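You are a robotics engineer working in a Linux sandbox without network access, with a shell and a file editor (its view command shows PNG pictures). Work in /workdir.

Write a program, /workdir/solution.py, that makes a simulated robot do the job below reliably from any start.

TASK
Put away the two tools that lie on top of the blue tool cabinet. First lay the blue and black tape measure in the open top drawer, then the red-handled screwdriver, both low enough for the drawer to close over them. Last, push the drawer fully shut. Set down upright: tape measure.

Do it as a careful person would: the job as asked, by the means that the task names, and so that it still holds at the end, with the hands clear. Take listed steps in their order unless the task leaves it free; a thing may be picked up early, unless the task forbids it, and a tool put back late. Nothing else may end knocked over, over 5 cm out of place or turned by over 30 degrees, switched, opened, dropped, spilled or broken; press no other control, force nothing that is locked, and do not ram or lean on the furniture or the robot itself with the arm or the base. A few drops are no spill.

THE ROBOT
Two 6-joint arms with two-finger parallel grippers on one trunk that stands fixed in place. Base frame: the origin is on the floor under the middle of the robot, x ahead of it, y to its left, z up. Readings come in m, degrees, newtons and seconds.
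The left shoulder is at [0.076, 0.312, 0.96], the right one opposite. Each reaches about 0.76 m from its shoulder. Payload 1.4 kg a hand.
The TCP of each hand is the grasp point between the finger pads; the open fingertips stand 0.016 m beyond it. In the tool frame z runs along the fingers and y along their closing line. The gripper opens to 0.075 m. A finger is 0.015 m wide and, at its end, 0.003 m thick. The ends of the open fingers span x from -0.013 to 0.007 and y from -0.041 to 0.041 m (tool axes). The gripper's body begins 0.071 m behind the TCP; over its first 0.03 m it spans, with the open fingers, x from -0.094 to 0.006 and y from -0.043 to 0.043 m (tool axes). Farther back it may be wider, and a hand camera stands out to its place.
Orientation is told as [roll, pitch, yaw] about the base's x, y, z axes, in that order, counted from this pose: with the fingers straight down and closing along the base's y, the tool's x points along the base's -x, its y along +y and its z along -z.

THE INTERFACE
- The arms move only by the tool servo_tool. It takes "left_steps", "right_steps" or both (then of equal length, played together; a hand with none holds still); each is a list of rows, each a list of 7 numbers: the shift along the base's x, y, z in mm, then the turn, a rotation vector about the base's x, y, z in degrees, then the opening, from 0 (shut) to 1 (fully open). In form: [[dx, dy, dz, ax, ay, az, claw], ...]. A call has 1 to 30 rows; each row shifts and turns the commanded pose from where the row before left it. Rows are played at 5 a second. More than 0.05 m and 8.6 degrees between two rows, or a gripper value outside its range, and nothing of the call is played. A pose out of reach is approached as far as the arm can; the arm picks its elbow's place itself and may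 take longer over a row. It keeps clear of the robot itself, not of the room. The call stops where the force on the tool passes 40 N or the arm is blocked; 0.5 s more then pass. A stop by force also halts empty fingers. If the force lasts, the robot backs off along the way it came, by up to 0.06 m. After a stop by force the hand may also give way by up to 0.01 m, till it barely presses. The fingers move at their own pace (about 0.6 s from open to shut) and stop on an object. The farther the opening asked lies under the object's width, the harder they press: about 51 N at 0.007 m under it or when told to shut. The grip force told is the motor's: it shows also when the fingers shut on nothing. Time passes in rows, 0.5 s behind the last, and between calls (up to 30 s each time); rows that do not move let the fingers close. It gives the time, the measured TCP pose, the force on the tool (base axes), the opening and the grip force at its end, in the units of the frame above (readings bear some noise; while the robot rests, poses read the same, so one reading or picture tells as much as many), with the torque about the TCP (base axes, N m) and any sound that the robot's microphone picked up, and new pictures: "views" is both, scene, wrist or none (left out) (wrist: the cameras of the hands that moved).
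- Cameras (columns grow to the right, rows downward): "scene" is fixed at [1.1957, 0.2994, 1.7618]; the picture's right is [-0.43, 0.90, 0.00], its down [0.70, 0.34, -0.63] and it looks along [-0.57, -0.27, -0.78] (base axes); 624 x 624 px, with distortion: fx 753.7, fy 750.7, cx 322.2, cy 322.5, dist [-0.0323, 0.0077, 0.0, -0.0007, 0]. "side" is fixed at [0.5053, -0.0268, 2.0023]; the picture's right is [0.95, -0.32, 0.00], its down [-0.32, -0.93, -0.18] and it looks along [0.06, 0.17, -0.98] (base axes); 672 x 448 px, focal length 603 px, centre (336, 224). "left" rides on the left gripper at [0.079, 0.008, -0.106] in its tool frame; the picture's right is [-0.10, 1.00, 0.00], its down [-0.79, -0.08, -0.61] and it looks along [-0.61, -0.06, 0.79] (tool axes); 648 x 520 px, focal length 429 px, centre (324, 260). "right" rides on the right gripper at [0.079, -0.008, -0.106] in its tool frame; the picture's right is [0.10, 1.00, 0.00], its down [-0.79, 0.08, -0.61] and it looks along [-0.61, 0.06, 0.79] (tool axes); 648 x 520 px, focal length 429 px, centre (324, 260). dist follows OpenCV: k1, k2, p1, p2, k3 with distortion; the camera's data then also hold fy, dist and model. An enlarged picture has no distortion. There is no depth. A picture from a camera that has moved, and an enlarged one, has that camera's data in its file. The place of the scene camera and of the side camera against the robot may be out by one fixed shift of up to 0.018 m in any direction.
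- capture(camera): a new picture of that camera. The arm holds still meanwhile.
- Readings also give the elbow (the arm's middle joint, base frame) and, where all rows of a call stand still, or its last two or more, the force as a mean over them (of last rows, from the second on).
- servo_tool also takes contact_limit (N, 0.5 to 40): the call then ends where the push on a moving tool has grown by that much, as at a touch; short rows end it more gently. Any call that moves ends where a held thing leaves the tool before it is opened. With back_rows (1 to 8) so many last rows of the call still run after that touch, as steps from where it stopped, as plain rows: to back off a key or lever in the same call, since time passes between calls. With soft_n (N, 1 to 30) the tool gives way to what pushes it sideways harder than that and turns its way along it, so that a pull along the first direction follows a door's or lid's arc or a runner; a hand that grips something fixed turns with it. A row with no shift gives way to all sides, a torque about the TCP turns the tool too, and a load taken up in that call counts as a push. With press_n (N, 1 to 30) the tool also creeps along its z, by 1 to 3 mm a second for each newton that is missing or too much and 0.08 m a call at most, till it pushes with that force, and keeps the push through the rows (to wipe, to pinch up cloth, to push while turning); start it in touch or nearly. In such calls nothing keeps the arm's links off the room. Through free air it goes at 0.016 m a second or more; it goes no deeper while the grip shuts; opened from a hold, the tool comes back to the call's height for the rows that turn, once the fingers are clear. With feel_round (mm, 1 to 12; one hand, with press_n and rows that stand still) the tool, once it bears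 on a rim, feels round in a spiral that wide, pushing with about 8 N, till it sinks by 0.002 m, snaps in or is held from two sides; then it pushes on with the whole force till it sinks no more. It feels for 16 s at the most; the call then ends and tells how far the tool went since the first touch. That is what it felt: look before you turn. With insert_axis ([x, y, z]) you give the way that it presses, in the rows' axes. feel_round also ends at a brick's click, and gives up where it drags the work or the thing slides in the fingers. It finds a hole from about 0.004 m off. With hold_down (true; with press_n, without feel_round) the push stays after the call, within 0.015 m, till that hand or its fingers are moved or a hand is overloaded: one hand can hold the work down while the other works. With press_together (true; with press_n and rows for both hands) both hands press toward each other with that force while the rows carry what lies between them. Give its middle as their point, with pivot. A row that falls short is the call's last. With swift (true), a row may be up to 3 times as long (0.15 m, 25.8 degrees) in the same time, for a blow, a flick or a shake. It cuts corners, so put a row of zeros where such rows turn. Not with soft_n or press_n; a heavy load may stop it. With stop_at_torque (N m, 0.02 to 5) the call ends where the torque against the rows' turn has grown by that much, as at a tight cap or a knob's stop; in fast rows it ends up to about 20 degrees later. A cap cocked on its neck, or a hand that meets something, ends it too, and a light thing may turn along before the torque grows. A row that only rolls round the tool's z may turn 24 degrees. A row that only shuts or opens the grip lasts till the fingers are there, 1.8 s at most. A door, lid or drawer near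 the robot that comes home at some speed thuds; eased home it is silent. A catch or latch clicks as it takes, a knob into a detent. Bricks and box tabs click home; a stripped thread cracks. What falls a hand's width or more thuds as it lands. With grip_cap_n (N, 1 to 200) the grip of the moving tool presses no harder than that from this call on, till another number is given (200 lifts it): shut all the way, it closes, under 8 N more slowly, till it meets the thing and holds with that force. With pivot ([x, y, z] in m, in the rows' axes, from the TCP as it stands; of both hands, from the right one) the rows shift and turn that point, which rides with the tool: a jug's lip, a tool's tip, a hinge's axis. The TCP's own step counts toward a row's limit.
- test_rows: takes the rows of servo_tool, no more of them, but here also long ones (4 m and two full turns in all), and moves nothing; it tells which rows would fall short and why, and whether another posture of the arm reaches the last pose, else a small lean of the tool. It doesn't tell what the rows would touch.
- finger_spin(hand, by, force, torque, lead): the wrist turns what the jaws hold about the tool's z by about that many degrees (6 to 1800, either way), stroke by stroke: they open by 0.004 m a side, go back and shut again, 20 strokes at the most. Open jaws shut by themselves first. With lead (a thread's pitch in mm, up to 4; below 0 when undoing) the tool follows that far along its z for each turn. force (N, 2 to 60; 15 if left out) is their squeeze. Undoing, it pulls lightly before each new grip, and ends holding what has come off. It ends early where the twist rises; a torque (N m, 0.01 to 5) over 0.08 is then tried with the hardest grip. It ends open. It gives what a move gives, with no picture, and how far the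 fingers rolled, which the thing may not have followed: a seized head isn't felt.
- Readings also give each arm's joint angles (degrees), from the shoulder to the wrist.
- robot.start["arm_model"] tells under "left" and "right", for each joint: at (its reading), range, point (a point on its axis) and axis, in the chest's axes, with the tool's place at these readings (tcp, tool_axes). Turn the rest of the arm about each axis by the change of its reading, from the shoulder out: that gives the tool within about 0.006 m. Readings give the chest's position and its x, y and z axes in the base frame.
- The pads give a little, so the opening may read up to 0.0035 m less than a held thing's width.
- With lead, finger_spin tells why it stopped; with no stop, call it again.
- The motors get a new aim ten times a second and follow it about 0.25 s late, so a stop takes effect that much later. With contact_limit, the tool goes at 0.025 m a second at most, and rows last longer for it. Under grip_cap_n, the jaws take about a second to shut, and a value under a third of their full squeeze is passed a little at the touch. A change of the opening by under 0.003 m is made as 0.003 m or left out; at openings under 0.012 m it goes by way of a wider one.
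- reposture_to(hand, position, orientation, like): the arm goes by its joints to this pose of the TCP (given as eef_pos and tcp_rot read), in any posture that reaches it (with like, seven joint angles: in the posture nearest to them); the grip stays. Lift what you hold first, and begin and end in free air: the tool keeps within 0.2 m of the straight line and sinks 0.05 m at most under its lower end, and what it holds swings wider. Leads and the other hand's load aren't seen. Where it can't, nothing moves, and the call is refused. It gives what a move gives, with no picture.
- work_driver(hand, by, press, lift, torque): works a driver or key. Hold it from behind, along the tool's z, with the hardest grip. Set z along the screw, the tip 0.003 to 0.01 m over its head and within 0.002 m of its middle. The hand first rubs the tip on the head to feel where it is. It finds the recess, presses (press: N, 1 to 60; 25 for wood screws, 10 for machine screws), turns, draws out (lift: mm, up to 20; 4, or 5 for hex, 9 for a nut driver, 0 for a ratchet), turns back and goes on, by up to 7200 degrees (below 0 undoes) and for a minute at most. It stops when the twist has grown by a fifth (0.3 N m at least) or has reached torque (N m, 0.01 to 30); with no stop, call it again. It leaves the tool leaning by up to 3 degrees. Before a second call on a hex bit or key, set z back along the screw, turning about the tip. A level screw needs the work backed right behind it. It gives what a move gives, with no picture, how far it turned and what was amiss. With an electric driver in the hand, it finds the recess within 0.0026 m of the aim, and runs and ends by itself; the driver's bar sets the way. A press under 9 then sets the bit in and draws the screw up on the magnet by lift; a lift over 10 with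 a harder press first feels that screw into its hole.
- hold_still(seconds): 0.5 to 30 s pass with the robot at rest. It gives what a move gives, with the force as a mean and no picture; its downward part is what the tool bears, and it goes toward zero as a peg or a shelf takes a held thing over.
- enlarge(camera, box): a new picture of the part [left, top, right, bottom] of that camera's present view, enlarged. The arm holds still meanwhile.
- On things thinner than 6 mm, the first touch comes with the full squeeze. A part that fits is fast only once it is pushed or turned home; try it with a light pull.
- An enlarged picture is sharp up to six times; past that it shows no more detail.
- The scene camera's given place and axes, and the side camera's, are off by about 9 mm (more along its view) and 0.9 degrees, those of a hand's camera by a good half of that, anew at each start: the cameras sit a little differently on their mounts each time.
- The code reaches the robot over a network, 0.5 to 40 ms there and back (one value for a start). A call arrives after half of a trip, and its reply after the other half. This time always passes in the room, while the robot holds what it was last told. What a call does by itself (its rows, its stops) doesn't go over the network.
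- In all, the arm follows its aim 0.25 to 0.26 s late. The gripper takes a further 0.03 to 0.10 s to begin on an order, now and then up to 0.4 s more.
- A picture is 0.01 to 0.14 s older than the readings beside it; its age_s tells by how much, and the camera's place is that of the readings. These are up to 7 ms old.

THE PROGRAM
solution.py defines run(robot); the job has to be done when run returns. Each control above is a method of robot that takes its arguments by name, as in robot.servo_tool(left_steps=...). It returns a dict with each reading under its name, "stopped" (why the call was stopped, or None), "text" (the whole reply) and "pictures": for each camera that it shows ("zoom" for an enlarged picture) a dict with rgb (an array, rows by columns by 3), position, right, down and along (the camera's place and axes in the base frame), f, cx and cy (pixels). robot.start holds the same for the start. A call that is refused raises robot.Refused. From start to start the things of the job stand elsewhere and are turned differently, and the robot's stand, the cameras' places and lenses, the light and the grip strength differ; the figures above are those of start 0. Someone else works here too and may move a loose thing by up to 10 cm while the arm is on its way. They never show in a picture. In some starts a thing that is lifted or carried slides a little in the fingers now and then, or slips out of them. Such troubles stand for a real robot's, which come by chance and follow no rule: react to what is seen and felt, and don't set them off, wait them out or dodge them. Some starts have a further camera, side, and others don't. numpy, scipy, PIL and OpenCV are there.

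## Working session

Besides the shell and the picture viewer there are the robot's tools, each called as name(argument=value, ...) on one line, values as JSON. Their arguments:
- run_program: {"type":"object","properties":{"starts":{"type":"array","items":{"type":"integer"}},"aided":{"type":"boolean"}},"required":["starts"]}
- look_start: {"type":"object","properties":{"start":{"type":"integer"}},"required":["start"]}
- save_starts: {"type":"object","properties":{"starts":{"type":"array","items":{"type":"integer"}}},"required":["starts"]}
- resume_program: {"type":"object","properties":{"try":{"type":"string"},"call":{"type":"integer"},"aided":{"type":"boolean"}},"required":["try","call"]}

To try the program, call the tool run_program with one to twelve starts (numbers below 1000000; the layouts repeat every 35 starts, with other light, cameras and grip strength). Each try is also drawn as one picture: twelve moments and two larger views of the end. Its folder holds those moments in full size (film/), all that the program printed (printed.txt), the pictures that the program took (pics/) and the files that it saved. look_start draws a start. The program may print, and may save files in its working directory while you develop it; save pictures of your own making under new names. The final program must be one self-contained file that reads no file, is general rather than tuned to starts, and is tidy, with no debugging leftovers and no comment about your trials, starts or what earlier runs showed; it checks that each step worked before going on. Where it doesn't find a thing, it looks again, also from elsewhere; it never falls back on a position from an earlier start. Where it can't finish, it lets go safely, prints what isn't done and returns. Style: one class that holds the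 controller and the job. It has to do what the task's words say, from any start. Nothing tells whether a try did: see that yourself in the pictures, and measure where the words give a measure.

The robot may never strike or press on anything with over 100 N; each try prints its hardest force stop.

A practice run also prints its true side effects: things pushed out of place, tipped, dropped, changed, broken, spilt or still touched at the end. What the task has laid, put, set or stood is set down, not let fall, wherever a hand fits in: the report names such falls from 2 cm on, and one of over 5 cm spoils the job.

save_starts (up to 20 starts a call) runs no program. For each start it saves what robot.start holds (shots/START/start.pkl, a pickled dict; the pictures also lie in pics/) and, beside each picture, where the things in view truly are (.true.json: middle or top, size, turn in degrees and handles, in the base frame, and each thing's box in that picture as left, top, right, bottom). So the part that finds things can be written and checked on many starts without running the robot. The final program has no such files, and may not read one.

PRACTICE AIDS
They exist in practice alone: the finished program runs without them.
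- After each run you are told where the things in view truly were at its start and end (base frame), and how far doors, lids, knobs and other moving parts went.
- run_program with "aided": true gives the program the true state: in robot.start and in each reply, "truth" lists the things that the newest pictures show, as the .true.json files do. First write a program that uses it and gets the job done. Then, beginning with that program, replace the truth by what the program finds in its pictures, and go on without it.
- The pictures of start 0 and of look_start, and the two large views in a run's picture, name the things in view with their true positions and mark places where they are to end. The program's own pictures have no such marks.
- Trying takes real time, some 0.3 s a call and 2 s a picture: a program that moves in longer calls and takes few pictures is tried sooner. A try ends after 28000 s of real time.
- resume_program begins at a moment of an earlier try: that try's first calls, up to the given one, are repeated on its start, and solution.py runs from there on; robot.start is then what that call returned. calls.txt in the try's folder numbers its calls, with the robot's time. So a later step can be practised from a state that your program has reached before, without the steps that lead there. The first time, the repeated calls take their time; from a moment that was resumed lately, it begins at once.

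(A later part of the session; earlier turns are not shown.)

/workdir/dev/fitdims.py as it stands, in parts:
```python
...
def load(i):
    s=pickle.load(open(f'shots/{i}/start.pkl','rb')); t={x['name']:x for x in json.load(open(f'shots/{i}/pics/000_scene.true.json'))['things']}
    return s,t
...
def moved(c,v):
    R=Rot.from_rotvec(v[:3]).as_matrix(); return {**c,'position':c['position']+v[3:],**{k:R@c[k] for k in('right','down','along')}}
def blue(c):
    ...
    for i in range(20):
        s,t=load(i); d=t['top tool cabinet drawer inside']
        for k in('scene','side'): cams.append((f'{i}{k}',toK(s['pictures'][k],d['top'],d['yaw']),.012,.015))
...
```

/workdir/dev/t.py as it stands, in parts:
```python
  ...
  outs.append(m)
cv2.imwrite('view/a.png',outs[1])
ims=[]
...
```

```bash
cd /workdir
mkdir -p parts; cat > parts/p1_geometry.py <<'E'
"""Put the tape measure and the screwdriver away in the tool cabinet, then shut its drawer.

Lengths are in metres and angles in degrees; poses are 4 x 4 matrices. Things, cameras and plans
live in the cabinet's frame: its origin is on the floor under the middle of the cabinet's front,
x runs along the front and y into the cabinet.

A thing that lies too far away to be grasped is first drawn nearer with the ruler from the drawer,
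and the ruler is laid back where it was.
"""
import cv2
import numpy as np
from scipy.optimize import least_squares
from scipy.spatial.transform import Rotation

# ---------------------------------------------------------------- poses

X, Y, Z = 0, 1, 2


def turn(axis, degrees):
    """Rotations about one axis, for any array of angles."""
    angle = np.radians(np.asarray(degrees, float))
    pose = np.tile(np.eye(4), angle.shape + (1, 1))
    i, j = (axis + 1) % 3, (axis + 2) % 3
    pose[..., i, i] = pose[..., j, j] = np.cos(angle)
    pose[..., j, i] = np.sin(angle)
    pose[..., i, j] = -np.sin(angle)
    return pose


def shift(x, y, z):
    """Translations, for any arrays of coordinates."""
    offset = np.stack(np.broadcast_arrays(x, y, z), -1)
    pose = np.tile(np.eye(4), offset.shape[:-1] + (1, 1))
    pose[..., :3, 3] = offset
    return pose


def nudge(step):
    """Poses from six numbers each: a rotation vector in radians, then a translation."""
    step = np.asarray(step, float)
    pose = shift(step[..., 3], step[..., 4], step[..., 5])
    rotation = Rotation.from_rotvec(step[..., :3].reshape(-1, 3)).as_matrix()
    pose[..., :3, :3] = rotation.reshape(pose[..., :3, :3].shape)
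    return pose


def difference(pose, start):
    """The rotation vector and the translation that lead from start to pose, in their parent's axes."""
    rotation = Rotation.from_matrix(pose[:3, :3] @ start[:3, :3].T).as_rotvec()
    return np.r_[rotation, pose[:3, 3] - start[:3, 3]]


def advance(start, step):
    """The inverse of difference: start, turned about its own origin and shifted."""
    pose = nudge(step)
    pose[..., :3, :3] = pose[..., :3, :3] @ start[:3, :3]
    pose[..., :3, 3] += start[:3, 3]
    return pose


def inverse(pose):
    return np.linalg.inv(pose)


def carry(pose, points):
    """The points (n, 3), taken along by each of the poses."""
    return np.asarray(points, float) @ np.swapaxes(pose[..., :3, :3], -1, -2) + pose[..., None, :3, 3]


def flat(place, height=0.0):
    """Poses from places (x, y, heading) on a level surface."""
    place = np.asarray(place, float)
    return shift(place[..., 0], place[..., 1], height) @ turn(Z, place[..., 2])


def place_of(pose):
    heading = np.degrees(np.arctan2(pose[..., 1, 0], pose[..., 0, 0]))
    return np.stack([pose[..., 0, 3], pose[..., 1, 3], heading], -1)


def wrap(degrees, period=360):
    return (degrees + period / 2) % period - period / 2


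def grid(*axes):
    """Every combination of the axes' values, as one flat array per axis."""
    return [values.ravel() for values in np.meshgrid(*axes, indexing='ij')]


def beads(start, end, count):
    """Spheres (x, y, z, radius) evenly spaced from one to another."""
    return np.linspace(start, end, count)


# ---------------------------------------------------------------- the arms

HANDS = ('left', 'right')
MIRROR = {'left': -1, 'right': 1}
YAW_AXIS = {'left': np.array([0.06, 0.3, 0.96]), 'right': np.array([0.06, -0.3, 0.96])}
SHOULDER, UPPER_ARM, FOREARM, WRIST, CRANK = 0.02, 0.264, 0.2523, 0.074, 13.76
TOOL = np.array([0.044, 0.0, 0.1663])
JOINT_LOW = np.array([-148, -88, 2, -88, 2, -118.0])
JOINT_HIGH = np.array([173, 118, 175, 88, 178, 118.0])
DOWN = turn(Y, 180)
OPEN = 0.075
FINGERTIP = np.array([0.002, 0.0, 0.016])


def links(hand, joints):
    """The poses of the upper arm, forearm, wrist and tool in the base frame."""
    q, mirror = np.moveaxis(np.asarray(joints, float), -1, 0), MIRROR[hand]
    upper = shift(*YAW_AXIS[hand]) @ turn(Z, mirror * q[0]) @ shift(SHOULDER, 0, 0) @ turn(Y, q[1])
    fore = upper @ shift(0, 0, UPPER_ARM) @ turn(Y, q[2] - CRANK)
    wrist = fore @ shift(0, 0, FOREARM) @ turn(Y, q[3] + CRANK) @ shift(0, 0, WRIST)
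    tool = wrist @ turn(X, mirror * (q[4] - 90)) @ turn(Z, mirror * q[5]) @ shift(*TOOL)
    return upper, fore, wrist, tool


def joints_for(hand, tool):
    """Joint angles for tool poses in the base frame, and their margin to the limits and to full stretch."""
    mirror = MIRROR[hand]
    wrist = carry(tool, [-TOOL])[..., 0, :] - YAW_AXIS[hand]
    azimuth = np.degrees(np.arctan2(wrist[..., 1], wrist[..., 0]))
    local = turn(Z, -azimuth) @ tool
    pitch = np.degrees(np.arctan2(local[..., 0, 2], local[..., 2, 2])) % 360
    local = turn(Y, -pitch) @ local
    yaw = np.degrees(np.arctan2(-local[..., 1, 2], local[..., 2, 2]))
    roll = np.degrees(np.arctan2(-local[..., 0, 1], local[..., 0, 0]))
    out = np.hypot(wrist[..., 0], wrist[..., 1]) - SHOULDER - WRIST * np.sin(np.radians(pitch))
    up = wrist[..., 2] - WRIST * np.cos(np.radians(pitch))
    cosine = (out ** 2 + up ** 2 - UPPER_ARM ** 2 - FOREARM ** 2) / (2 * UPPER_ARM * FOREARM)
    bend = np.arccos(np.clip(cosine, -1, 1))
    lag = np.arctan2(FOREARM * np.sin(bend), UPPER_ARM + FOREARM * np.cos(bend))
    shoulder, elbow = np.degrees(np.arctan2(out, up) - lag), np.degrees(bend) + CRANK
    joints = np.stack([mirror * azimuth, shoulder, elbow, pitch - shoulder - elbow,
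                       90 + mirror * yaw, mirror * roll], -1)
    stretch = np.where(cosine < 1, (np.degrees(bend) - 10) / 2, -5 - 100 * (cosine - 1))
    return joints, np.minimum(np.minimum(joints - JOINT_LOW, JOINT_HIGH - joints).min(-1), stretch)


def gripper_parts(hand, gap):
    """Spheres in the tool's frame: one finger, the other, the body, the motors and the camera."""
    finger = np.vstack([beads((0.001, 0.0015, 0.014, 0.002), (-0.002, 0.004, -0.012, 0.005), 4),
                        beads((-0.003, 0.007, -0.026, 0.007), (-0.008, 0.012, -0.058, 0.012), 3),
                        beads((-0.008, 0.0015, 0.014, 0.002), (-0.055, 0.008, -0.042, 0.008), 5),
                        beads((-0.04, 0.012, -0.058, 0.012), (-0.09, 0.008, -0.062, 0.012), 3)])
    finger[:, 1] += gap / 2
    body = np.vstack([beads((-0.008, y, -0.079, 0.015), (-0.08, y, -0.079, 0.015), 4) for y in (-0.029, 0, 0.029)])
    motors = beads((-0.044, 0, -0.105, 0.031), (-0.044, 0, -0.165, 0.032), 3)
    side = -0.008 * MIRROR[hand]
    camera = np.vstack([beads((-0.005, 0, -0.121, 0.006), (0.065, side, -0.121, 0.006), 6),
                        [(0.0865, side, -0.119, 0.018)]])
    return [finger, finger * [1, -1, 1, 1], body, motors, camera]


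ARM_PARTS = [beads((0, 0, 0.06, 0.04), (0, 0, UPPER_ARM, 0.042), 5),
             beads((-0.05, 0, 0.05, 0.038), (0, 0, FOREARM, 0.038), 6),
             np.array([(-0.062, 0, 0, 0.039), (-0.02, 0, -0.04, 0.036)])]


def moved_spheres(pose, spheres):
    centres = carry(pose, spheres[:, :3])
    return np.concatenate([centres, np.broadcast_to(spheres[:, 3:], centres.shape[:-1] + (1,))], -1)


def arm_parts(hand, joints, gap, base):
    """The spheres of the gripper's and the arm's parts; base is the robot's pose in the wanted frame."""
    *arm, tool = links(hand, joints)
    return ([moved_spheres(base @ tool, part) for part in gripper_parts(hand, gap)]
            + [moved_spheres(base @ link, part) for link, part in zip(arm, ARM_PARTS)])


def box_gaps(spheres, boxes):
    """The distance from each sphere to the nearest of the boxes (n, 2, 3); negative where it cuts one."""
    nearest = np.full(spheres.shape[:-1], np.inf)
    for low, high in boxes:
        beyond = np.abs(spheres[..., :3] - (low + high) / 2) - (high - low) / 2
        outside = np.sqrt((np.maximum(beyond, 0) ** 2).sum(-1))
        nearest = np.minimum(nearest, outside + np.minimum(beyond.max(-1), 0))
    return nearest - spheres[..., 3]


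def sphere_gaps(spheres, others):
    """The distance from each sphere to the nearest of the others."""
    nearest = np.full(spheres.shape[:-1], np.inf)
    for other in others:
        nearest = np.minimum(nearest, np.sqrt(((spheres[..., :3] - other[:3]) ** 2).sum(-1)) - other[3])
    return nearest - spheres[..., 3]


# ---------------------------------------------------------------- the cabinet

TOP, RIM, FLOOR = 0.96, 0.9675, 0.852
HALF_WIDTH, DEPTH, RIM_WIDTH = 0.3355, 0.4545, 0.0105
DRAWER_HALF_WIDTH, DRAWER_INSIDE, DRAWER_TRAVEL = 0.3, 0.022, 0.375
PULL_FRONT, PULL_HEIGHT = -0.03, 0.912
OTHER, BLUE, MIXED = 0, 1, 2


def cabinet_boxes(opening):
    """The cabinet as boxes (n, 2, 3), with the drawer drawn out that far, and how each box looks."""
    a, t, d, s = HALF_WIDTH, RIM_WIDTH, DRAWER_HALF_WIDTH, opening
    below = TOP - 1e-4
    parts = [((-a, 0, 0.95), (a, t, RIM), BLUE),
             ((-a, DEPTH - t, 0.95), (a, DEPTH, RIM), BLUE),
             ((-a, 0, 0.929), (a, DEPTH, below), BLUE),
             ((-a, DEPTH - t, 0.2), (a, DEPTH, below), BLUE),
             ((t - a, t, 0.955), (a - t, DEPTH - t, TOP), OTHER),
             ((-0.3095, 0.0062 - s, 0.845), (0.3095, 0.0212 - s, 0.927), BLUE),
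             ((-0.288, PULL_FRONT - s, 0.903), (0.288, 0.0062 - s, 0.925), OTHER),
             ((-d, 0.021 - s, 0.846), (d, 0.425 - s, FLOOR), OTHER),
             ((-d, 0.021 - s, 0.846), (d, 0.0235 - s, 0.909), OTHER),
             ((-d, 0.03, 0.84), (d, DEPTH - t, 0.929), OTHER),
             ((-0.312, PULL_FRONT, 0.2), (0.312, 0.03, 0.84), MIXED)]
    for side in (-1, 1):
        parts += [((side * a, 0, 0.95), (side * (a - t), DEPTH, RIM), BLUE),
                  ((side * a, 0, 0.2), (side * 0.312, DEPTH, below), BLUE),
                  ((side * d, 0.021 - s, 0.846), (side * 0.302, 0.425 - s, 0.909), OTHER),
                  ((side * 0.302, 0.021 - s, 0.846), (side * 0.314, 0.425 - s, 0.89), MIXED)]
    return np.sort([part[:2] for part in parts], axis=1), np.array([part[2] for part in parts])


def room_boxes(opening):
    """What the arms have to keep clear of: the cabinet, its drawer and the wall behind it."""
    boxes, _ = cabinet_boxes(opening)
    body = [(-HALF_WIDTH, 0, 0), (HALF_WIDTH, DEPTH, TOP)]
    wall = [(-2, DEPTH + 0.02, 0), (2, 1, 2)]
    return np.vstack([boxes[[0, 1, 5, 6, 7, 10, 11, 13, 14, 15, 17, 18]], [body, wall]])


TRUNK = np.array([[(-0.15, -0.40, 0.80), (0.135, 0.40, 0.89)],
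                  [(-0.12, -0.06, 0.80), (0.06, 0.06, 2.0)]])


E
cat > parts/p2_vision.py <<'E'
# ---------------------------------------------------------------- pictures

def view_of(picture):
    """A picture with its lens, its given pose in the base frame and maps of how blue and red it is."""
    pose = shift(*picture['position'])
    axes = np.array([picture['right'], picture['down'], picture['along']], float).T
    pose[:3, :3] = Rotation.from_matrix(axes).as_matrix()
    rgb = cv2.GaussianBlur(picture['rgb'].astype(np.float32), (0, 0), 0.6)
    red, green, blue = np.moveaxis(rgb, -1, 0)
    return {'given': pose, 'pose': pose, 'rgb': rgb,
            'focal': np.array([picture['f'], picture.get('fy', picture['f'])], float),
            'centre': np.array([picture['cx'], picture['cy']], float),
            'lens': np.array(picture.get('dist', np.zeros(5)), float),
            'blue': (blue - red) / (blue + red + 20),
            'red': (red - np.maximum(green, blue)) / (red + green + 20),
            'hidden': np.zeros(red.shape, np.uint8)}


def project(view, points, pose=None):
    """The pixels and depths of the points, seen from the view's pose or from other poses."""
    local = carry(inverse(view['pose'] if pose is None else pose), points)
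    depth = local[..., 2]
    x, y = np.clip(np.moveaxis(local[..., :2], -1, 0) / np.maximum(depth, 0.01), -3, 3)
    k1, k2, p1, p2, k3 = view['lens']
    r2 = x * x + y * y
    gain = 1 + r2 * (k1 + r2 * (k2 + r2 * k3))
    bent = np.stack([x * gain + 2 * p1 * x * y + p2 * (r2 + 2 * x * x),
                     y * gain + 2 * p2 * x * y + p1 * (r2 + 2 * y * y)], -1)
    return bent * view['focal'] + view['centre'], depth


def rays(view, pixels):
    """The directions of the pixels (n, 2), each one unit deep."""
    plain = (np.asarray(pixels, float) - view['centre']) / view['focal']
    if view['lens'].any() and len(plain):
        plain = cv2.undistortPoints(plain[:, None], np.eye(3), view['lens'])[:, 0]
    return np.c_[plain, np.ones(len(plain))] @ view['pose'][:3, :3].T


def on_plane(view, pixels, height):
    """Where the pixels' rays meet a level plane; far away for those that do not."""
    origin, direction = view['pose'][:3, 3], rays(view, pixels)
    depth = (height - origin[2]) / np.where(np.abs(direction[:, 2]) < 1e-6, 1e-6, direction[:, 2])
    return origin + direction * np.where(depth > 0, depth, 99)[:, None]


def sample(image, pixels, outside=0.0):
    """The image's values at the pixels (..., 2)."""
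    listed = np.asarray(pixels, np.float32).reshape(-1, 2)
    padded = np.resize(listed, (len(listed) // 1000 + 1, 1000, 2))
    values = cv2.remap(image, padded, None, cv2.INTER_LINEAR, borderValue=(outside,) * 4)
    return values.reshape((-1,) + image.shape[2:])[:len(listed)].reshape(np.shape(pixels)[:-1] + image.shape[2:])


def first_hits(origin, directions, boxes):
    """For each ray, the first box that it meets and the depth there (infinite for none)."""
    scale = 1 / np.where(np.abs(directions) < 1e-9, 1e-9, directions)[:, None]
    one, other = (boxes[:, 0] - origin) * scale, (boxes[:, 1] - origin) * scale
    enter, leave = np.minimum(one, other).max(2), np.maximum(one, other).min(2)
    enter = np.where((enter < leave) & (enter > 0), enter, np.inf)
    return enter.argmin(1), enter.min(1)


def cover(view, parts, slack=0.0):
    """Marks what the parts, each a group of spheres, hide in the view."""
    ring = np.stack([np.cos(np.arange(8) * np.pi / 4), np.sin(np.arange(8) * np.pi / 4)], 1)
    for spheres in parts:
        pixels, depth = project(view, spheres[:, :3])
        ahead = depth > spheres[:, 3] + 0.012
        if ahead.any():
            radius = (spheres[ahead, 3] + slack) * view['focal'][0] / depth[ahead]
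            outline = (pixels[ahead, None] + radius[:, None, None] * ring).reshape(-1, 2)
            cv2.fillConvexPoly(view['hidden'], cv2.convexHull(outline.round().astype(np.int32)), 1)


def in_sight(view, points, boxes):
    """Which of the points lie in the picture, with neither the robot nor one of the boxes before them."""
    pixels, depth = project(view, points)
    origin = view['pose'][:3, 3]
    _, share = first_hits(origin, points - origin, boxes)
    return (depth > 0.03) & (sample(view['hidden'], pixels, 1) == 0) & ((1 - share) * depth < 0.005)


# ---------------------------------------------------------------- outlines

def across(view, points, directions):
    """The points' pixels and depths, and the picture's unit normals to the directions there."""
    pixels, depth = project(view, points)
    along = project(view, points + 1e-3 * directions)[0] - pixels
    return pixels, depth, along[:, ::-1] * [1, -1] / (np.linalg.norm(along, axis=1)[:, None] + 1e-12)


def cabinet_outline(view, opening):
    """Points on the cabinet's edges where the view has blue on one side only, and normals leaving the blue."""
    boxes, looks = cabinet_boxes(opening)
    points, directions = [], []
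    for low, high in boxes[[0, 1, 2, 3, 4, 5, 11, 12, 15, 16]]:
        for axis, first, second in zip(*grid(range(3), (0, 1), (0, 1))):
            count = int((high - low)[axis] / 0.012)
            share = np.zeros((count, 3))
            share[:, axis] = (np.arange(count) + 0.5) / max(count, 1)
            share[:, (axis + 1) % 3], share[:, (axis + 2) % 3] = first, second
            points.append(low + share * (high - low))
            directions.append(np.tile(np.eye(3)[axis], (count, 1)))
    points, directions = np.vstack(points), np.vstack(directions)
    _, single = np.unique(points.round(4), axis=0, return_index=True)
    points, directions = points[single], directions[single]
    seen = (points[:, 2] > FLOOR) & in_sight(view, points, boxes)
    points = points[seen]
    pixels, depth, normals = across(view, points, directions[seen])
    sides, misses = [], []
    for side in (-0.3, 0.3):
        box, hit = first_hits(view['pose'][:3, 3], rays(view, pixels + side * normals), boxes)
        sides.append(np.where(np.isfinite(hit), looks[box], OTHER))
        misses.append(np.abs(hit - depth))
    edge = (sides[0] + sides[1] == BLUE) & (np.minimum(*misses) < 0.01)
    return points[edge], (normals * np.where(sides[0] == BLUE, 1, -1)[:, None])[edge]


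def find_edges(view, points, normals, reach):
    """Looks up to reach pixels along the normals for where the blue ends: the pixels, and which were found."""
    pixels, _ = project(view, points)
    steps = np.arange(-reach - 1.5, reach + 1.6, 0.5)
    beside = np.array([-2, 0, 2])[:, None] * (normals[:, ::-1] * [1, -1])[:, None, None]
    profile = sample(view['blue'], pixels[:, None, None] + steps[:, None, None] * normals[:, None, None] + beside,
                     np.nan).mean(2)
    fall = np.nan_to_num(profile[:, :-4] - profile[:, 4:])
    before, here, after, steps = fall[:, :-2], fall[:, 1:-1], fall[:, 2:], steps[3:-3]
    peaks = np.where((here >= before) & (here > after), here, 0)
    best = np.arange(len(points)), (np.minimum(peaks, 0.2) * np.exp(-0.5 * (steps / reach) ** 2)).argmax(1)
    fraction = (before - after)[best] / ((before - 2 * here + after)[best] - 1e-9)
    offsets = steps[best[1]] + 0.25 * np.clip(fraction, -1, 1)
    return pixels + offsets[:, None] * normals, peaks[best] > 0.06


def edge_errors(view, edges, pose):
    """How far, in pixels, the model's points lie from the edges found for them, seen from that pose."""
    points, pixels, normals = edges
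    return ((project(view, points, pose)[0] - pixels) * normals).sum(-1)


def softened(errors, scale):
    """Errors whose squares grow ever more slowly beyond the scale, so that outliers count for little."""
    return np.sign(errors) * np.sqrt(np.log1p((errors / scale) ** 2))


def swing_onto(view, outline, pivot, span):
    """Turns the view about the pivot, by up to span degrees each way, to where the outline fits best."""
    points, normals = outline(view)
    turns = np.radians(np.stack(grid(*[np.linspace(-span, span, 13)] * 3), -1))
    poses = shift(*pivot) @ nudge(np.c_[turns, np.zeros_like(turns)]) @ shift(*-pivot) @ view['pose']
    pixels, _ = project(view, points, poses)
    soft = cv2.GaussianBlur(view['blue'], (0, 0), 3)
    fall = sample(soft, pixels - 4 * normals, np.nan) - sample(soft, pixels + 4 * normals, np.nan)
    view['pose'] = poses[np.clip(np.nan_to_num(fall), -0.15, 0.15).sum(1).argmax()]


def register(view, outline, reaches, spread):
    """Moves the view's pose till the outline lies on the picture's edges; gives the share of it that does.

    Spread is how far the pose may well be out, in degrees and metres."""
    start, step = view['pose'], np.zeros(6)
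    scale = np.repeat([np.radians(spread[0]), spread[1]], 3)
    for reach in reaches:
        points, normals = outline(view)
        if len(points) < 15:
            return 0.0
        pixels, found = find_edges(view, points, normals, reach)
        view['edges'] = edges = points[found], pixels[found], normals[found]

        def errors(trial):
            return np.r_[softened(edge_errors(view, edges, advance(start, trial)), max(0.8, reach / 4)),
                         trial / scale]
        step = least_squares(errors, step, x_scale=scale, max_nfev=25).x
        view['pose'] = advance(start, step)
    return float((np.abs(edge_errors(view, edges, view['pose'])) < 1.5).sum() / len(points))


E
cat > dev/tools.py <<'E'
import pickle, json, glob
np.set_printoptions(suppress=True,linewidth=200)
def rot_pose(p,rpy):
    T=shift(*p); T[:3,:3]=Rotation.from_euler('xyz',rpy,degrees=True).as_matrix(); return T@DOWN
def true_base(things):
    d=[t for t in things if t['name']=='top tool cabinet drawer inside'][0]
    return inverse(flat([*d['top'][:2],d['yaw']])@shift(0,.0767,0))
def load(i):
    s=pickle.load(open(f'shots/{i}/start.pkl','rb')); t=json.load(open(f'shots/{i}/pics/000_scene.true.json'))['things']
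    return s,{x['name']:x for x in t},true_base(t)
def draw(view,pts=None,col=(0,255,255),im=None):
    if im is None:
        im=(255*(view['rgb'][:,:,::-1]/255.)**.7).astype(np.uint8).copy(); im[view['hidden']>0]//=2
    if pts is not None and len(pts):
        for u in project(view,pts)[0]: cv2.circle(im,(int(round(u[0])),int(round(u[1]))),1,col,-1)
    return im
def sheet(ims,cols,S,name='view/a.png',labels=None):
    out=[]
    for i,im in enumerate(ims):
        h,w=im.shape[:2]; k=S/max(h,w); im=cv2.resize(im,(int(w*k),int(h*k)),interpolation=cv2.INTER_AREA)
        c=np.zeros((S,S,3),np.uint8); c[:im.shape[0],:im.shape[1]]=im
        if labels: cv2.putText(c,str(labels[i]),(4,16),0,.5,(0,255,0),1)
        out.append(c)
    while len(out)%cols: out.append(out[0]*0)
    cv2.imwrite(name,np.vstack([np.hstack(out[j:j+cols]) for j in range(0,len(out),cols)]))
E
cat > dev/e6.py <<'E'
def run(robot):
    s=robot.start; B=true_base(s['truth']); boxes=room_boxes(.3); rng=np.random.default_rng(1)
    things=[[*carry(B,[t['centre']])[0],.05 if t['name'][0]=='t' else .11] for t in s['truth'] if t['name'] in('tape measure','cross screwdriver')]
    h=min(HANDS,key=lambda h:np.linalg.norm(carry(B,[YAW_AXIS[h]])[0,:2]-[0,.2]))
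    st={'cmd':rot_pose(s[h+'_eef_pos'],s[h+'_tcp_rot']),'r':s}
    oth=[x for x in HANDS if x!=h][0]; other=np.vstack(arm_parts(oth,np.delete(s[oth+'_joint angles'],2),OPEN,B))
    def clear(q):
        S=np.concatenate(arm_parts(h,q,OPEN,B),-2)
        return min(box_gaps(S,boxes).min(),sphere_gaps(S,np.array(things)).min(),sphere_gaps(S,other).min(),box_gaps(moved_spheres(inverse(B),S.reshape(-1,4)),TRUNK).min())
    def play(P,**kw):
        rows=[]
        for T in P:
            d=difference(T,st['cmd']); rows.append([*map(float,d[3:]*1000),*map(float,np.degrees(d[:3])),1]); st['cmd']=T
        for i in range(0,len(rows),30): st['r']=robot.servo_tool(**{h+'_steps':rows[i:i+30]},**(kw if i+30>=len(rows) else {}))
        if st['r']['stopped'] or 'out of reach' in st['r']['text']: print(st['r']['text'][-200:]); st['cmd']=rot_pose(st['r'][h+'_eef_pos'],st['r'][h+'_tcp_rot'])
    z=st['cmd'][2,3]
    if z<1.0: play([shift(0,0,(1.015-z)*k/5)@st['cmd'] for k in range(1,6)])
    out=[]
    for _ in range(20000):
        q=rng.uniform([-70,-10,25,-40,30,-110],[60,65,125,85,150,110]); T=B@links(h,q)[3]
        if T[2,3]<.93 or T[2,3]>1.2 or clear(q)<.03: continue
        v=view_of(s['pictures'][h]); mount=inverse(rot_pose(s[h+'_eef_pos'],s[h+'_tcp_rot']))@v['given']; v['pose']=T@mount
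        cover(v,arm_parts(h,q,OPEN,B)[:3],.003)
        p,n=cabinet_outline(v,.3)
        if len(p)<130 or np.linalg.eigvalsh(n.T@n)[0]<25 or np.sort(project(v,p)[1])[20]>.3: continue
        a=joints_for(h,st['cmd'])[0]; N=int(np.abs(q-a).max()/3)+2; Q=np.linspace(a,q,N)[1:]
        if clear(Q)<.02: continue
        play(links(h,Q)[3],views='wrist'); r=st['r']
        out.append(dict(pic=r['pictures'][h],q=np.delete(r[h+'_joint angles'],2),T=rot_pose(r[h+'_eef_pos'],r[h+'_tcp_rot']),dq=q-a,F=r[h+'_force']))
        if len(out)>=24: break
    pickle.dump(dict(h=h,B=B,out=out),open('o.pkl','wb')); print(len(out))
E
cat parts/p1*.py parts/p2*.py dev/tools.py dev/e6.py > solution.py; python3 - <<'E'
exec(open('solution.py').read())
s,t,B=load(0)
for h in HANDS:
    q=np.delete(s['arm_model'][h]['at'],2)+[0,0,0,0,20,30]; T=links(h,q)[3]; print(joints_for(h,T)[0]-q, difference(links(h,np.delete(s['arm_model'][h]['at'],2))[3],rot_pose(s[h+'_eef_pos'],s[h+'_tcp_rot'])).round(4))
E
```

```text
[ 0.  0. -0.  0.  0.  0.] [ 0.0003  0.0007 -0.0007  0.     -0.      0.    ]
[ 0.  0. -0. -0.  0.  0.] [-0.0006  0.0008  0.0002 -0.     -0.0002 -0.0002]
```

run_program(starts=[12,0,2,16,5], aided=true)

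```text
start 12: the program ran to its end; ended at 165 s after 34 calls; force stops 0; side effects: none; picture: runs/008_start12/film.png
truly, at the start (base frame, m): tape measure middle [0.798, 0.334, 0.993], turned -39.0 degrees; top tool cabinet drawer inside top [0.672, 0.036, 0.852], turned -45.0 degrees; cross screwdriver middle [0.899, 0.205, 0.975], turned 7.0 degrees; top tool cabinet drawer middle [0.609, -0.027, 0.872], slid to 0.3 (shut 0.0, open 0.375); pencil middle [0.454, 0.032, 0.856], turned -45.0 degrees; hex key middle [0.623, 0.232, 0.855], turned -40.0 degrees; ruler middle [0.59, 0.058, 0.854], turned -29.0 degrees
truly, at the end (base frame, m): tape measure middle [0.798, 0.334, 0.993], turned -39.0 degrees; top tool cabinet drawer inside top [0.672, 0.036, 0.852], turned -45.0 degrees; cross screwdriver middle [0.899, 0.205, 0.975], turned 7.0 degrees; top tool cabinet drawer middle [0.609, -0.027, 0.872], slid to 0.3 (shut 0.0, open 0.375); hex key middle [0.623, 0.232, 0.855], turned -40.0 degrees; pencil middle [0.454, 0.032, 0.856], turned -45.0 degrees; ruler middle [0.59, 0.058, 0.854], turned -29.0 degrees
truly, parts that move: top tool cabinet drawer slides from 0 (shut) to 375 (open) mm: 300 at the start, 300 to 300 on the way, 300 at the end; second tool cabinet drawer slides from 0 (shut) to 375 (open) mm: 0 at the start, 0 to 0 on the way, 0 at the end; third tool cabinet drawer slides from 0 (shut) to 375 (open) mm: 0 at the start, 0 to 0 on the way, 0 at the end
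24

start 0: the program ran to its end; ended at 139 s after 28 calls; force stops 0; side effects: none; picture: runs/008_start0/film.png
truly, at the start (base frame, m): tape measure middle [0.545, 0.239, 0.993], turned 145.0 degrees; top tool cabinet drawer inside top [0.65, 0.051, 0.852], turned 0.0 degrees; cross screwdriver middle [0.82, 0.252, 0.975], turned -18.0 degrees; top tool cabinet drawer middle [0.65, -0.039, 0.872], slid to 0.3 (shut 0.0, open 0.375); pencil middle [0.498, -0.107, 0.856], turned 0.0 degrees; ruler middle [0.576, 0.008, 0.854], turned 16.0 degrees; hex key middle [0.476, 0.155, 0.855], turned 5.0 degrees
truly, at the end (base frame, m): tape measure middle [0.545, 0.239, 0.993], turned 145.0 degrees; top tool cabinet drawer inside top [0.65, 0.051, 0.852], turned 0.0 degrees; cross screwdriver middle [0.82, 0.252, 0.975], turned -18.0 degrees; top tool cabinet drawer middle [0.65, -0.039, 0.872], slid to 0.3 (shut 0.0, open 0.375); pencil middle [0.498, -0.107, 0.856], turned 0.0 degrees; hex key middle [0.476, 0.155, 0.855], turned 5.0 degrees; ruler middle [0.576, 0.008, 0.854], turned 16.0 degrees
truly, parts that move: top tool cabinet drawer slides from 0 (shut) to 375 (open) mm: 300 at the start, 300 to 300 on the way, 300 at the end
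24

start 2: the program ran to its end; ended at 149 s after 31 calls; force stops 0; side effects: none; picture: runs/008_start2/film.png
truly, at the start (base frame, m): tape measure middle [0.694, -0.645, 0.993], turned -19.0 degrees; top tool cabinet drawer inside top [0.6, -0.351, 0.852], turned -180.0 degrees; cross screwdriver middle [0.445, -0.637, 0.975], turned 91.0 degrees; top tool cabinet drawer middle [0.6, -0.261, 0.872], slid to 0.3 (shut 0.0, open 0.375); ruler middle [0.674, -0.308, 0.854], turned -164.0 degrees; second tool cabinet drawer middle [0.6, -0.561, 0.779], slid to 0.0 (shut 0.0, open 0.375); pencil middle [0.752, -0.193, 0.856], turned -180.0 degrees; hex key middle [0.774, -0.455, 0.855], turned -175.0 degrees
truly, at the end (base frame, m): tape measure middle [0.694, -0.645, 0.993], turned -19.0 degrees; top tool cabinet drawer inside top [0.6, -0.351, 0.852], turned -180.0 degrees; cross screwdriver middle [0.445, -0.637, 0.975], turned 91.0 degrees; top tool cabinet drawer middle [0.6, -0.261, 0.872], slid to 0.3 (shut 0.0, open 0.375); ruler middle [0.674, -0.308, 0.854], turned -164.0 degrees; second tool cabinet drawer middle [0.6, -0.561, 0.779], slid to 0.0 (shut 0.0, open 0.375); hex key middle [0.774, -0.455, 0.855], turned -175.0 degrees; pencil middle [0.752, -0.193, 0.856], turned -180.0 degrees
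truly, parts that move: top tool cabinet drawer slides from 0 (shut) to 375 (open) mm: 300 at the start, 300 to 300 on the way, 300 at the end; second tool cabinet drawer slides from 0 (shut) to 375 (open) mm: 0 at the start, 0 to 0 on the way, 0 at the end
hort by 0.008 m and 0.0 degrees)
right joints allow a turn about the tool's z of: [120.0, -120.0]
chest position: [0.0001, -0.0, 0.9598]
chest axes: [[1.0, 0.0, 0.0], [0.0, 1.0, 0.0], [0.0, 0.0, 1.0]]
24

start 16: the program ran to its end; ended at 157 s after 34 calls; force stops 0; side effects: none; picture: runs/008_start16/film.png
truly, at the start (base frame, m): tape measure middle [0.346, 0.722, 0.993], turned -7.0 degrees; top tool cabinet drawer inside top [0.6, 0.351, 0.852], turned 0.0 degrees; cross screwdriver middle [0.658, 0.7, 0.975], turned -43.0 degrees; top tool cabinet drawer middle [0.6, 0.261, 0.872], slid to 0.3 (shut 0.0, open 0.375); pencil middle [0.448, 0.193, 0.856], turned 0.0 degrees; ruler middle [0.526, 0.308, 0.854], turned 16.0 degrees; hex key middle [0.426, 0.455, 0.855], turned 5.0 degrees; second tool cabinet drawer middle [0.6, 0.561, 0.779], slid to 0.0 (shut 0.0, open 0.375)
truly, at the end (base frame, m): tape measure middle [0.346, 0.722, 0.993], turned -7.0 degrees; top tool cabinet drawer inside top [0.6, 0.351, 0.852], turned 0.0 degrees; cross screwdriver middle [0.658, 0.7, 0.975], turned -43.0 degrees; top tool cabinet drawer middle [0.6, 0.261, 0.872], slid to 0.3 (shut 0.0, open 0.375); hex key middle [0.426, 0.455, 0.855], turned 5.0 degrees; second tool cabinet drawer middle [0.6, 0.561, 0.779], slid to 0.0 (shut 0.0, open 0.375); ruler middle [0.526, 0.308, 0.854], turned 16.0 degrees
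truly, parts that move: top tool cabinet drawer slides from 0 (shut) to 375 (open) mm: 300 at the start, 300 to 300 on the way, 300 at the end; second tool cabinet drawer slides from 0 (shut) to 375 (open) mm: 0 at the start, 0 to 0 on the way, 0 at the end
24

start 5: the program ran to its end; ended at 157 s after 31 calls; force stops 0; side effects: none; picture: runs/008_start5/film.png
truly, at the start (base frame, m): tape measure middle [0.54, 0.226, 0.993], turned -118.0 degrees; top tool cabinet drawer inside top [0.602, -0.105, 0.852], turned -45.0 degrees; cross screwdriver middle [0.735, 0.127, 0.975], turned -4.0 degrees; top tool cabinet drawer middle [0.538, -0.169, 0.872], slid to 0.3 (shut 0.0, open 0.375); pencil middle [0.383, -0.11, 0.856], turned -45.0 degrees; hex key middle [0.552, 0.091, 0.855], turned -40.0 degrees; ruler middle [0.519, -0.083, 0.854], turned -29.0 degrees
truly, at the end (base frame, m): tape measure middle [0.54, 0.226, 0.993], turned -118.0 degrees; top tool cabinet drawer inside top [0.602, -0.105, 0.852], turned -45.0 degrees; cross screwdriver middle [0.735, 0.127, 0.975], turned -4.0 degrees; top tool cabinet drawer middle [0.538, -0.169, 0.872], slid to 0.3 (shut 0.0, open 0.375); hex key middle [0.552, 0.091, 0.855], turned -40.0 degrees; pencil middle [0.383, -0.11, 0.856], turned -45.0 degrees; ruler middle [0.519, -0.083, 0.854], turned -29.0 degrees
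truly, parts that move: top tool cabinet drawer slides from 0 (shut) to 375 (open) mm: 300 at the start, 300 to 300 on the way, 300 at the end; second tool cabinet drawer slides from 0 (shut) to 375 (open) mm: 0 at the start, 0 to 0 on the way, 0 at the end; third tool cabinet drawer slides from 0 (shut) to 375 (open) mm: 0 at the start, 0 to 0 on the way, 0 at the end
24
```

```bash
cd /workdir; ls -la . parts dev runs | head -100
```

```text
.:
total 64
drwxr-xr-x  9 agent agent  4096 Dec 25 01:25 .
drwxr-xr-x 22 root  root   4096 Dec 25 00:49 ..
drwxr-xr-x  2 agent agent  4096 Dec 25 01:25 dev
drwxr-xr-x  2 agent agent  4096 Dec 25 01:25 parts
drwxr-xr-x  2 agent agent  4096 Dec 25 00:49 pics
drwxr-xr-x 13 agent agent  4096 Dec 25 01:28 runs
drwxr-xr-x 22 agent agent  4096 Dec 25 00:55 shots
-rw-r--r--  1 agent agent 23332 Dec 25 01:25 solution.py
drwxr-xr-x  3 agent agent  4096 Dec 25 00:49 start0
drwxr-xr-x  2 agent agent  4096 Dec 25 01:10 view

dev:
total 72
drwxr-xr-x 2 agent agent 4096 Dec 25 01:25 .
drwxr-xr-x 9 agent agent 4096 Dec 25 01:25 ..
-rw-r--r-- 1 agent agent  484 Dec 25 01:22 D.pkl
-rw-r--r-- 1 agent agent 5123 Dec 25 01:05 base.py
-rw-r--r-- 1 agent agent 1341 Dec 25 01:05 e2.py
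-rw-r--r-- 1 agent agent  989 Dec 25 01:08 e3.py
-rw-r--r-- 1 agent agent  965 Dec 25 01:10 e4.py
-rw-r--r-- 1 agent agent 1726 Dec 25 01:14 e5.py
-rw-r--r-- 1 agent agent 2263 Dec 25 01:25 e6.py
-rw-r--r-- 1 agent agent 7317 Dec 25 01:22 fitdims.py
-rw-r--r-- 1 agent agent  573 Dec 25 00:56 list.py
-rw-r--r-- 1 agent agent  660 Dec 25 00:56 mont.py
-rw-r--r-- 1 agent agent 1100 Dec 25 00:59 reach.py
-rw-r--r-- 1 agent agent  806 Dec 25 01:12 sheet.py
-rw-r--r-- 1 agent agent 1443 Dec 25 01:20 t.py
-rw-r--r-- 1 agent agent 1369 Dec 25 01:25 tools.py

parts:
total 32
drwxr-xr-x 2 agent agent  4096 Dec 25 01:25 .
drwxr-xr-x 9 agent agent  4096 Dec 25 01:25 ..
-rw-r--r-- 1 agent agent 10420 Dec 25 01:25 p1_geometry.py
-rw-r--r-- 1 agent agent  9280 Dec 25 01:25 p2_vision.py

runs:
total 52
drwxr-xr-x 13 agent agent 4096 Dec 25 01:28 .
drwxr-xr-x  9 agent agent 4096 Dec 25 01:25 ..
drwxr-xr-x  4 agent agent 4096 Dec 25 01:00 002_start15
drwxr-xr-x  4 agent agent 4096 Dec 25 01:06 003_start12
drwxr-xr-x  4 agent agent 4096 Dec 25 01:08 004_start12
drwxr-xr-x  4 agent agent 4096 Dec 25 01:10 005_start12
drwxr-xr-x  4 agent agent 4096 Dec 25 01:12 006_start12
drwxr-xr-x  4 agent agent 4096 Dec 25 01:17 007_start12
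drwxr-xr-x  4 agent agent 4096 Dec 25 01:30 008_start0
drwxr-xr-x  4 agent agent 4096 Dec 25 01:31 008_start12
drwxr-xr-x  4 agent agent 4096 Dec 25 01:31 008_start16
drwxr-xr-x  4 agent agent 4096 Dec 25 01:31 008_start2
drwxr-xr-x  4 agent agent 4096 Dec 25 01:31 008_start5
```

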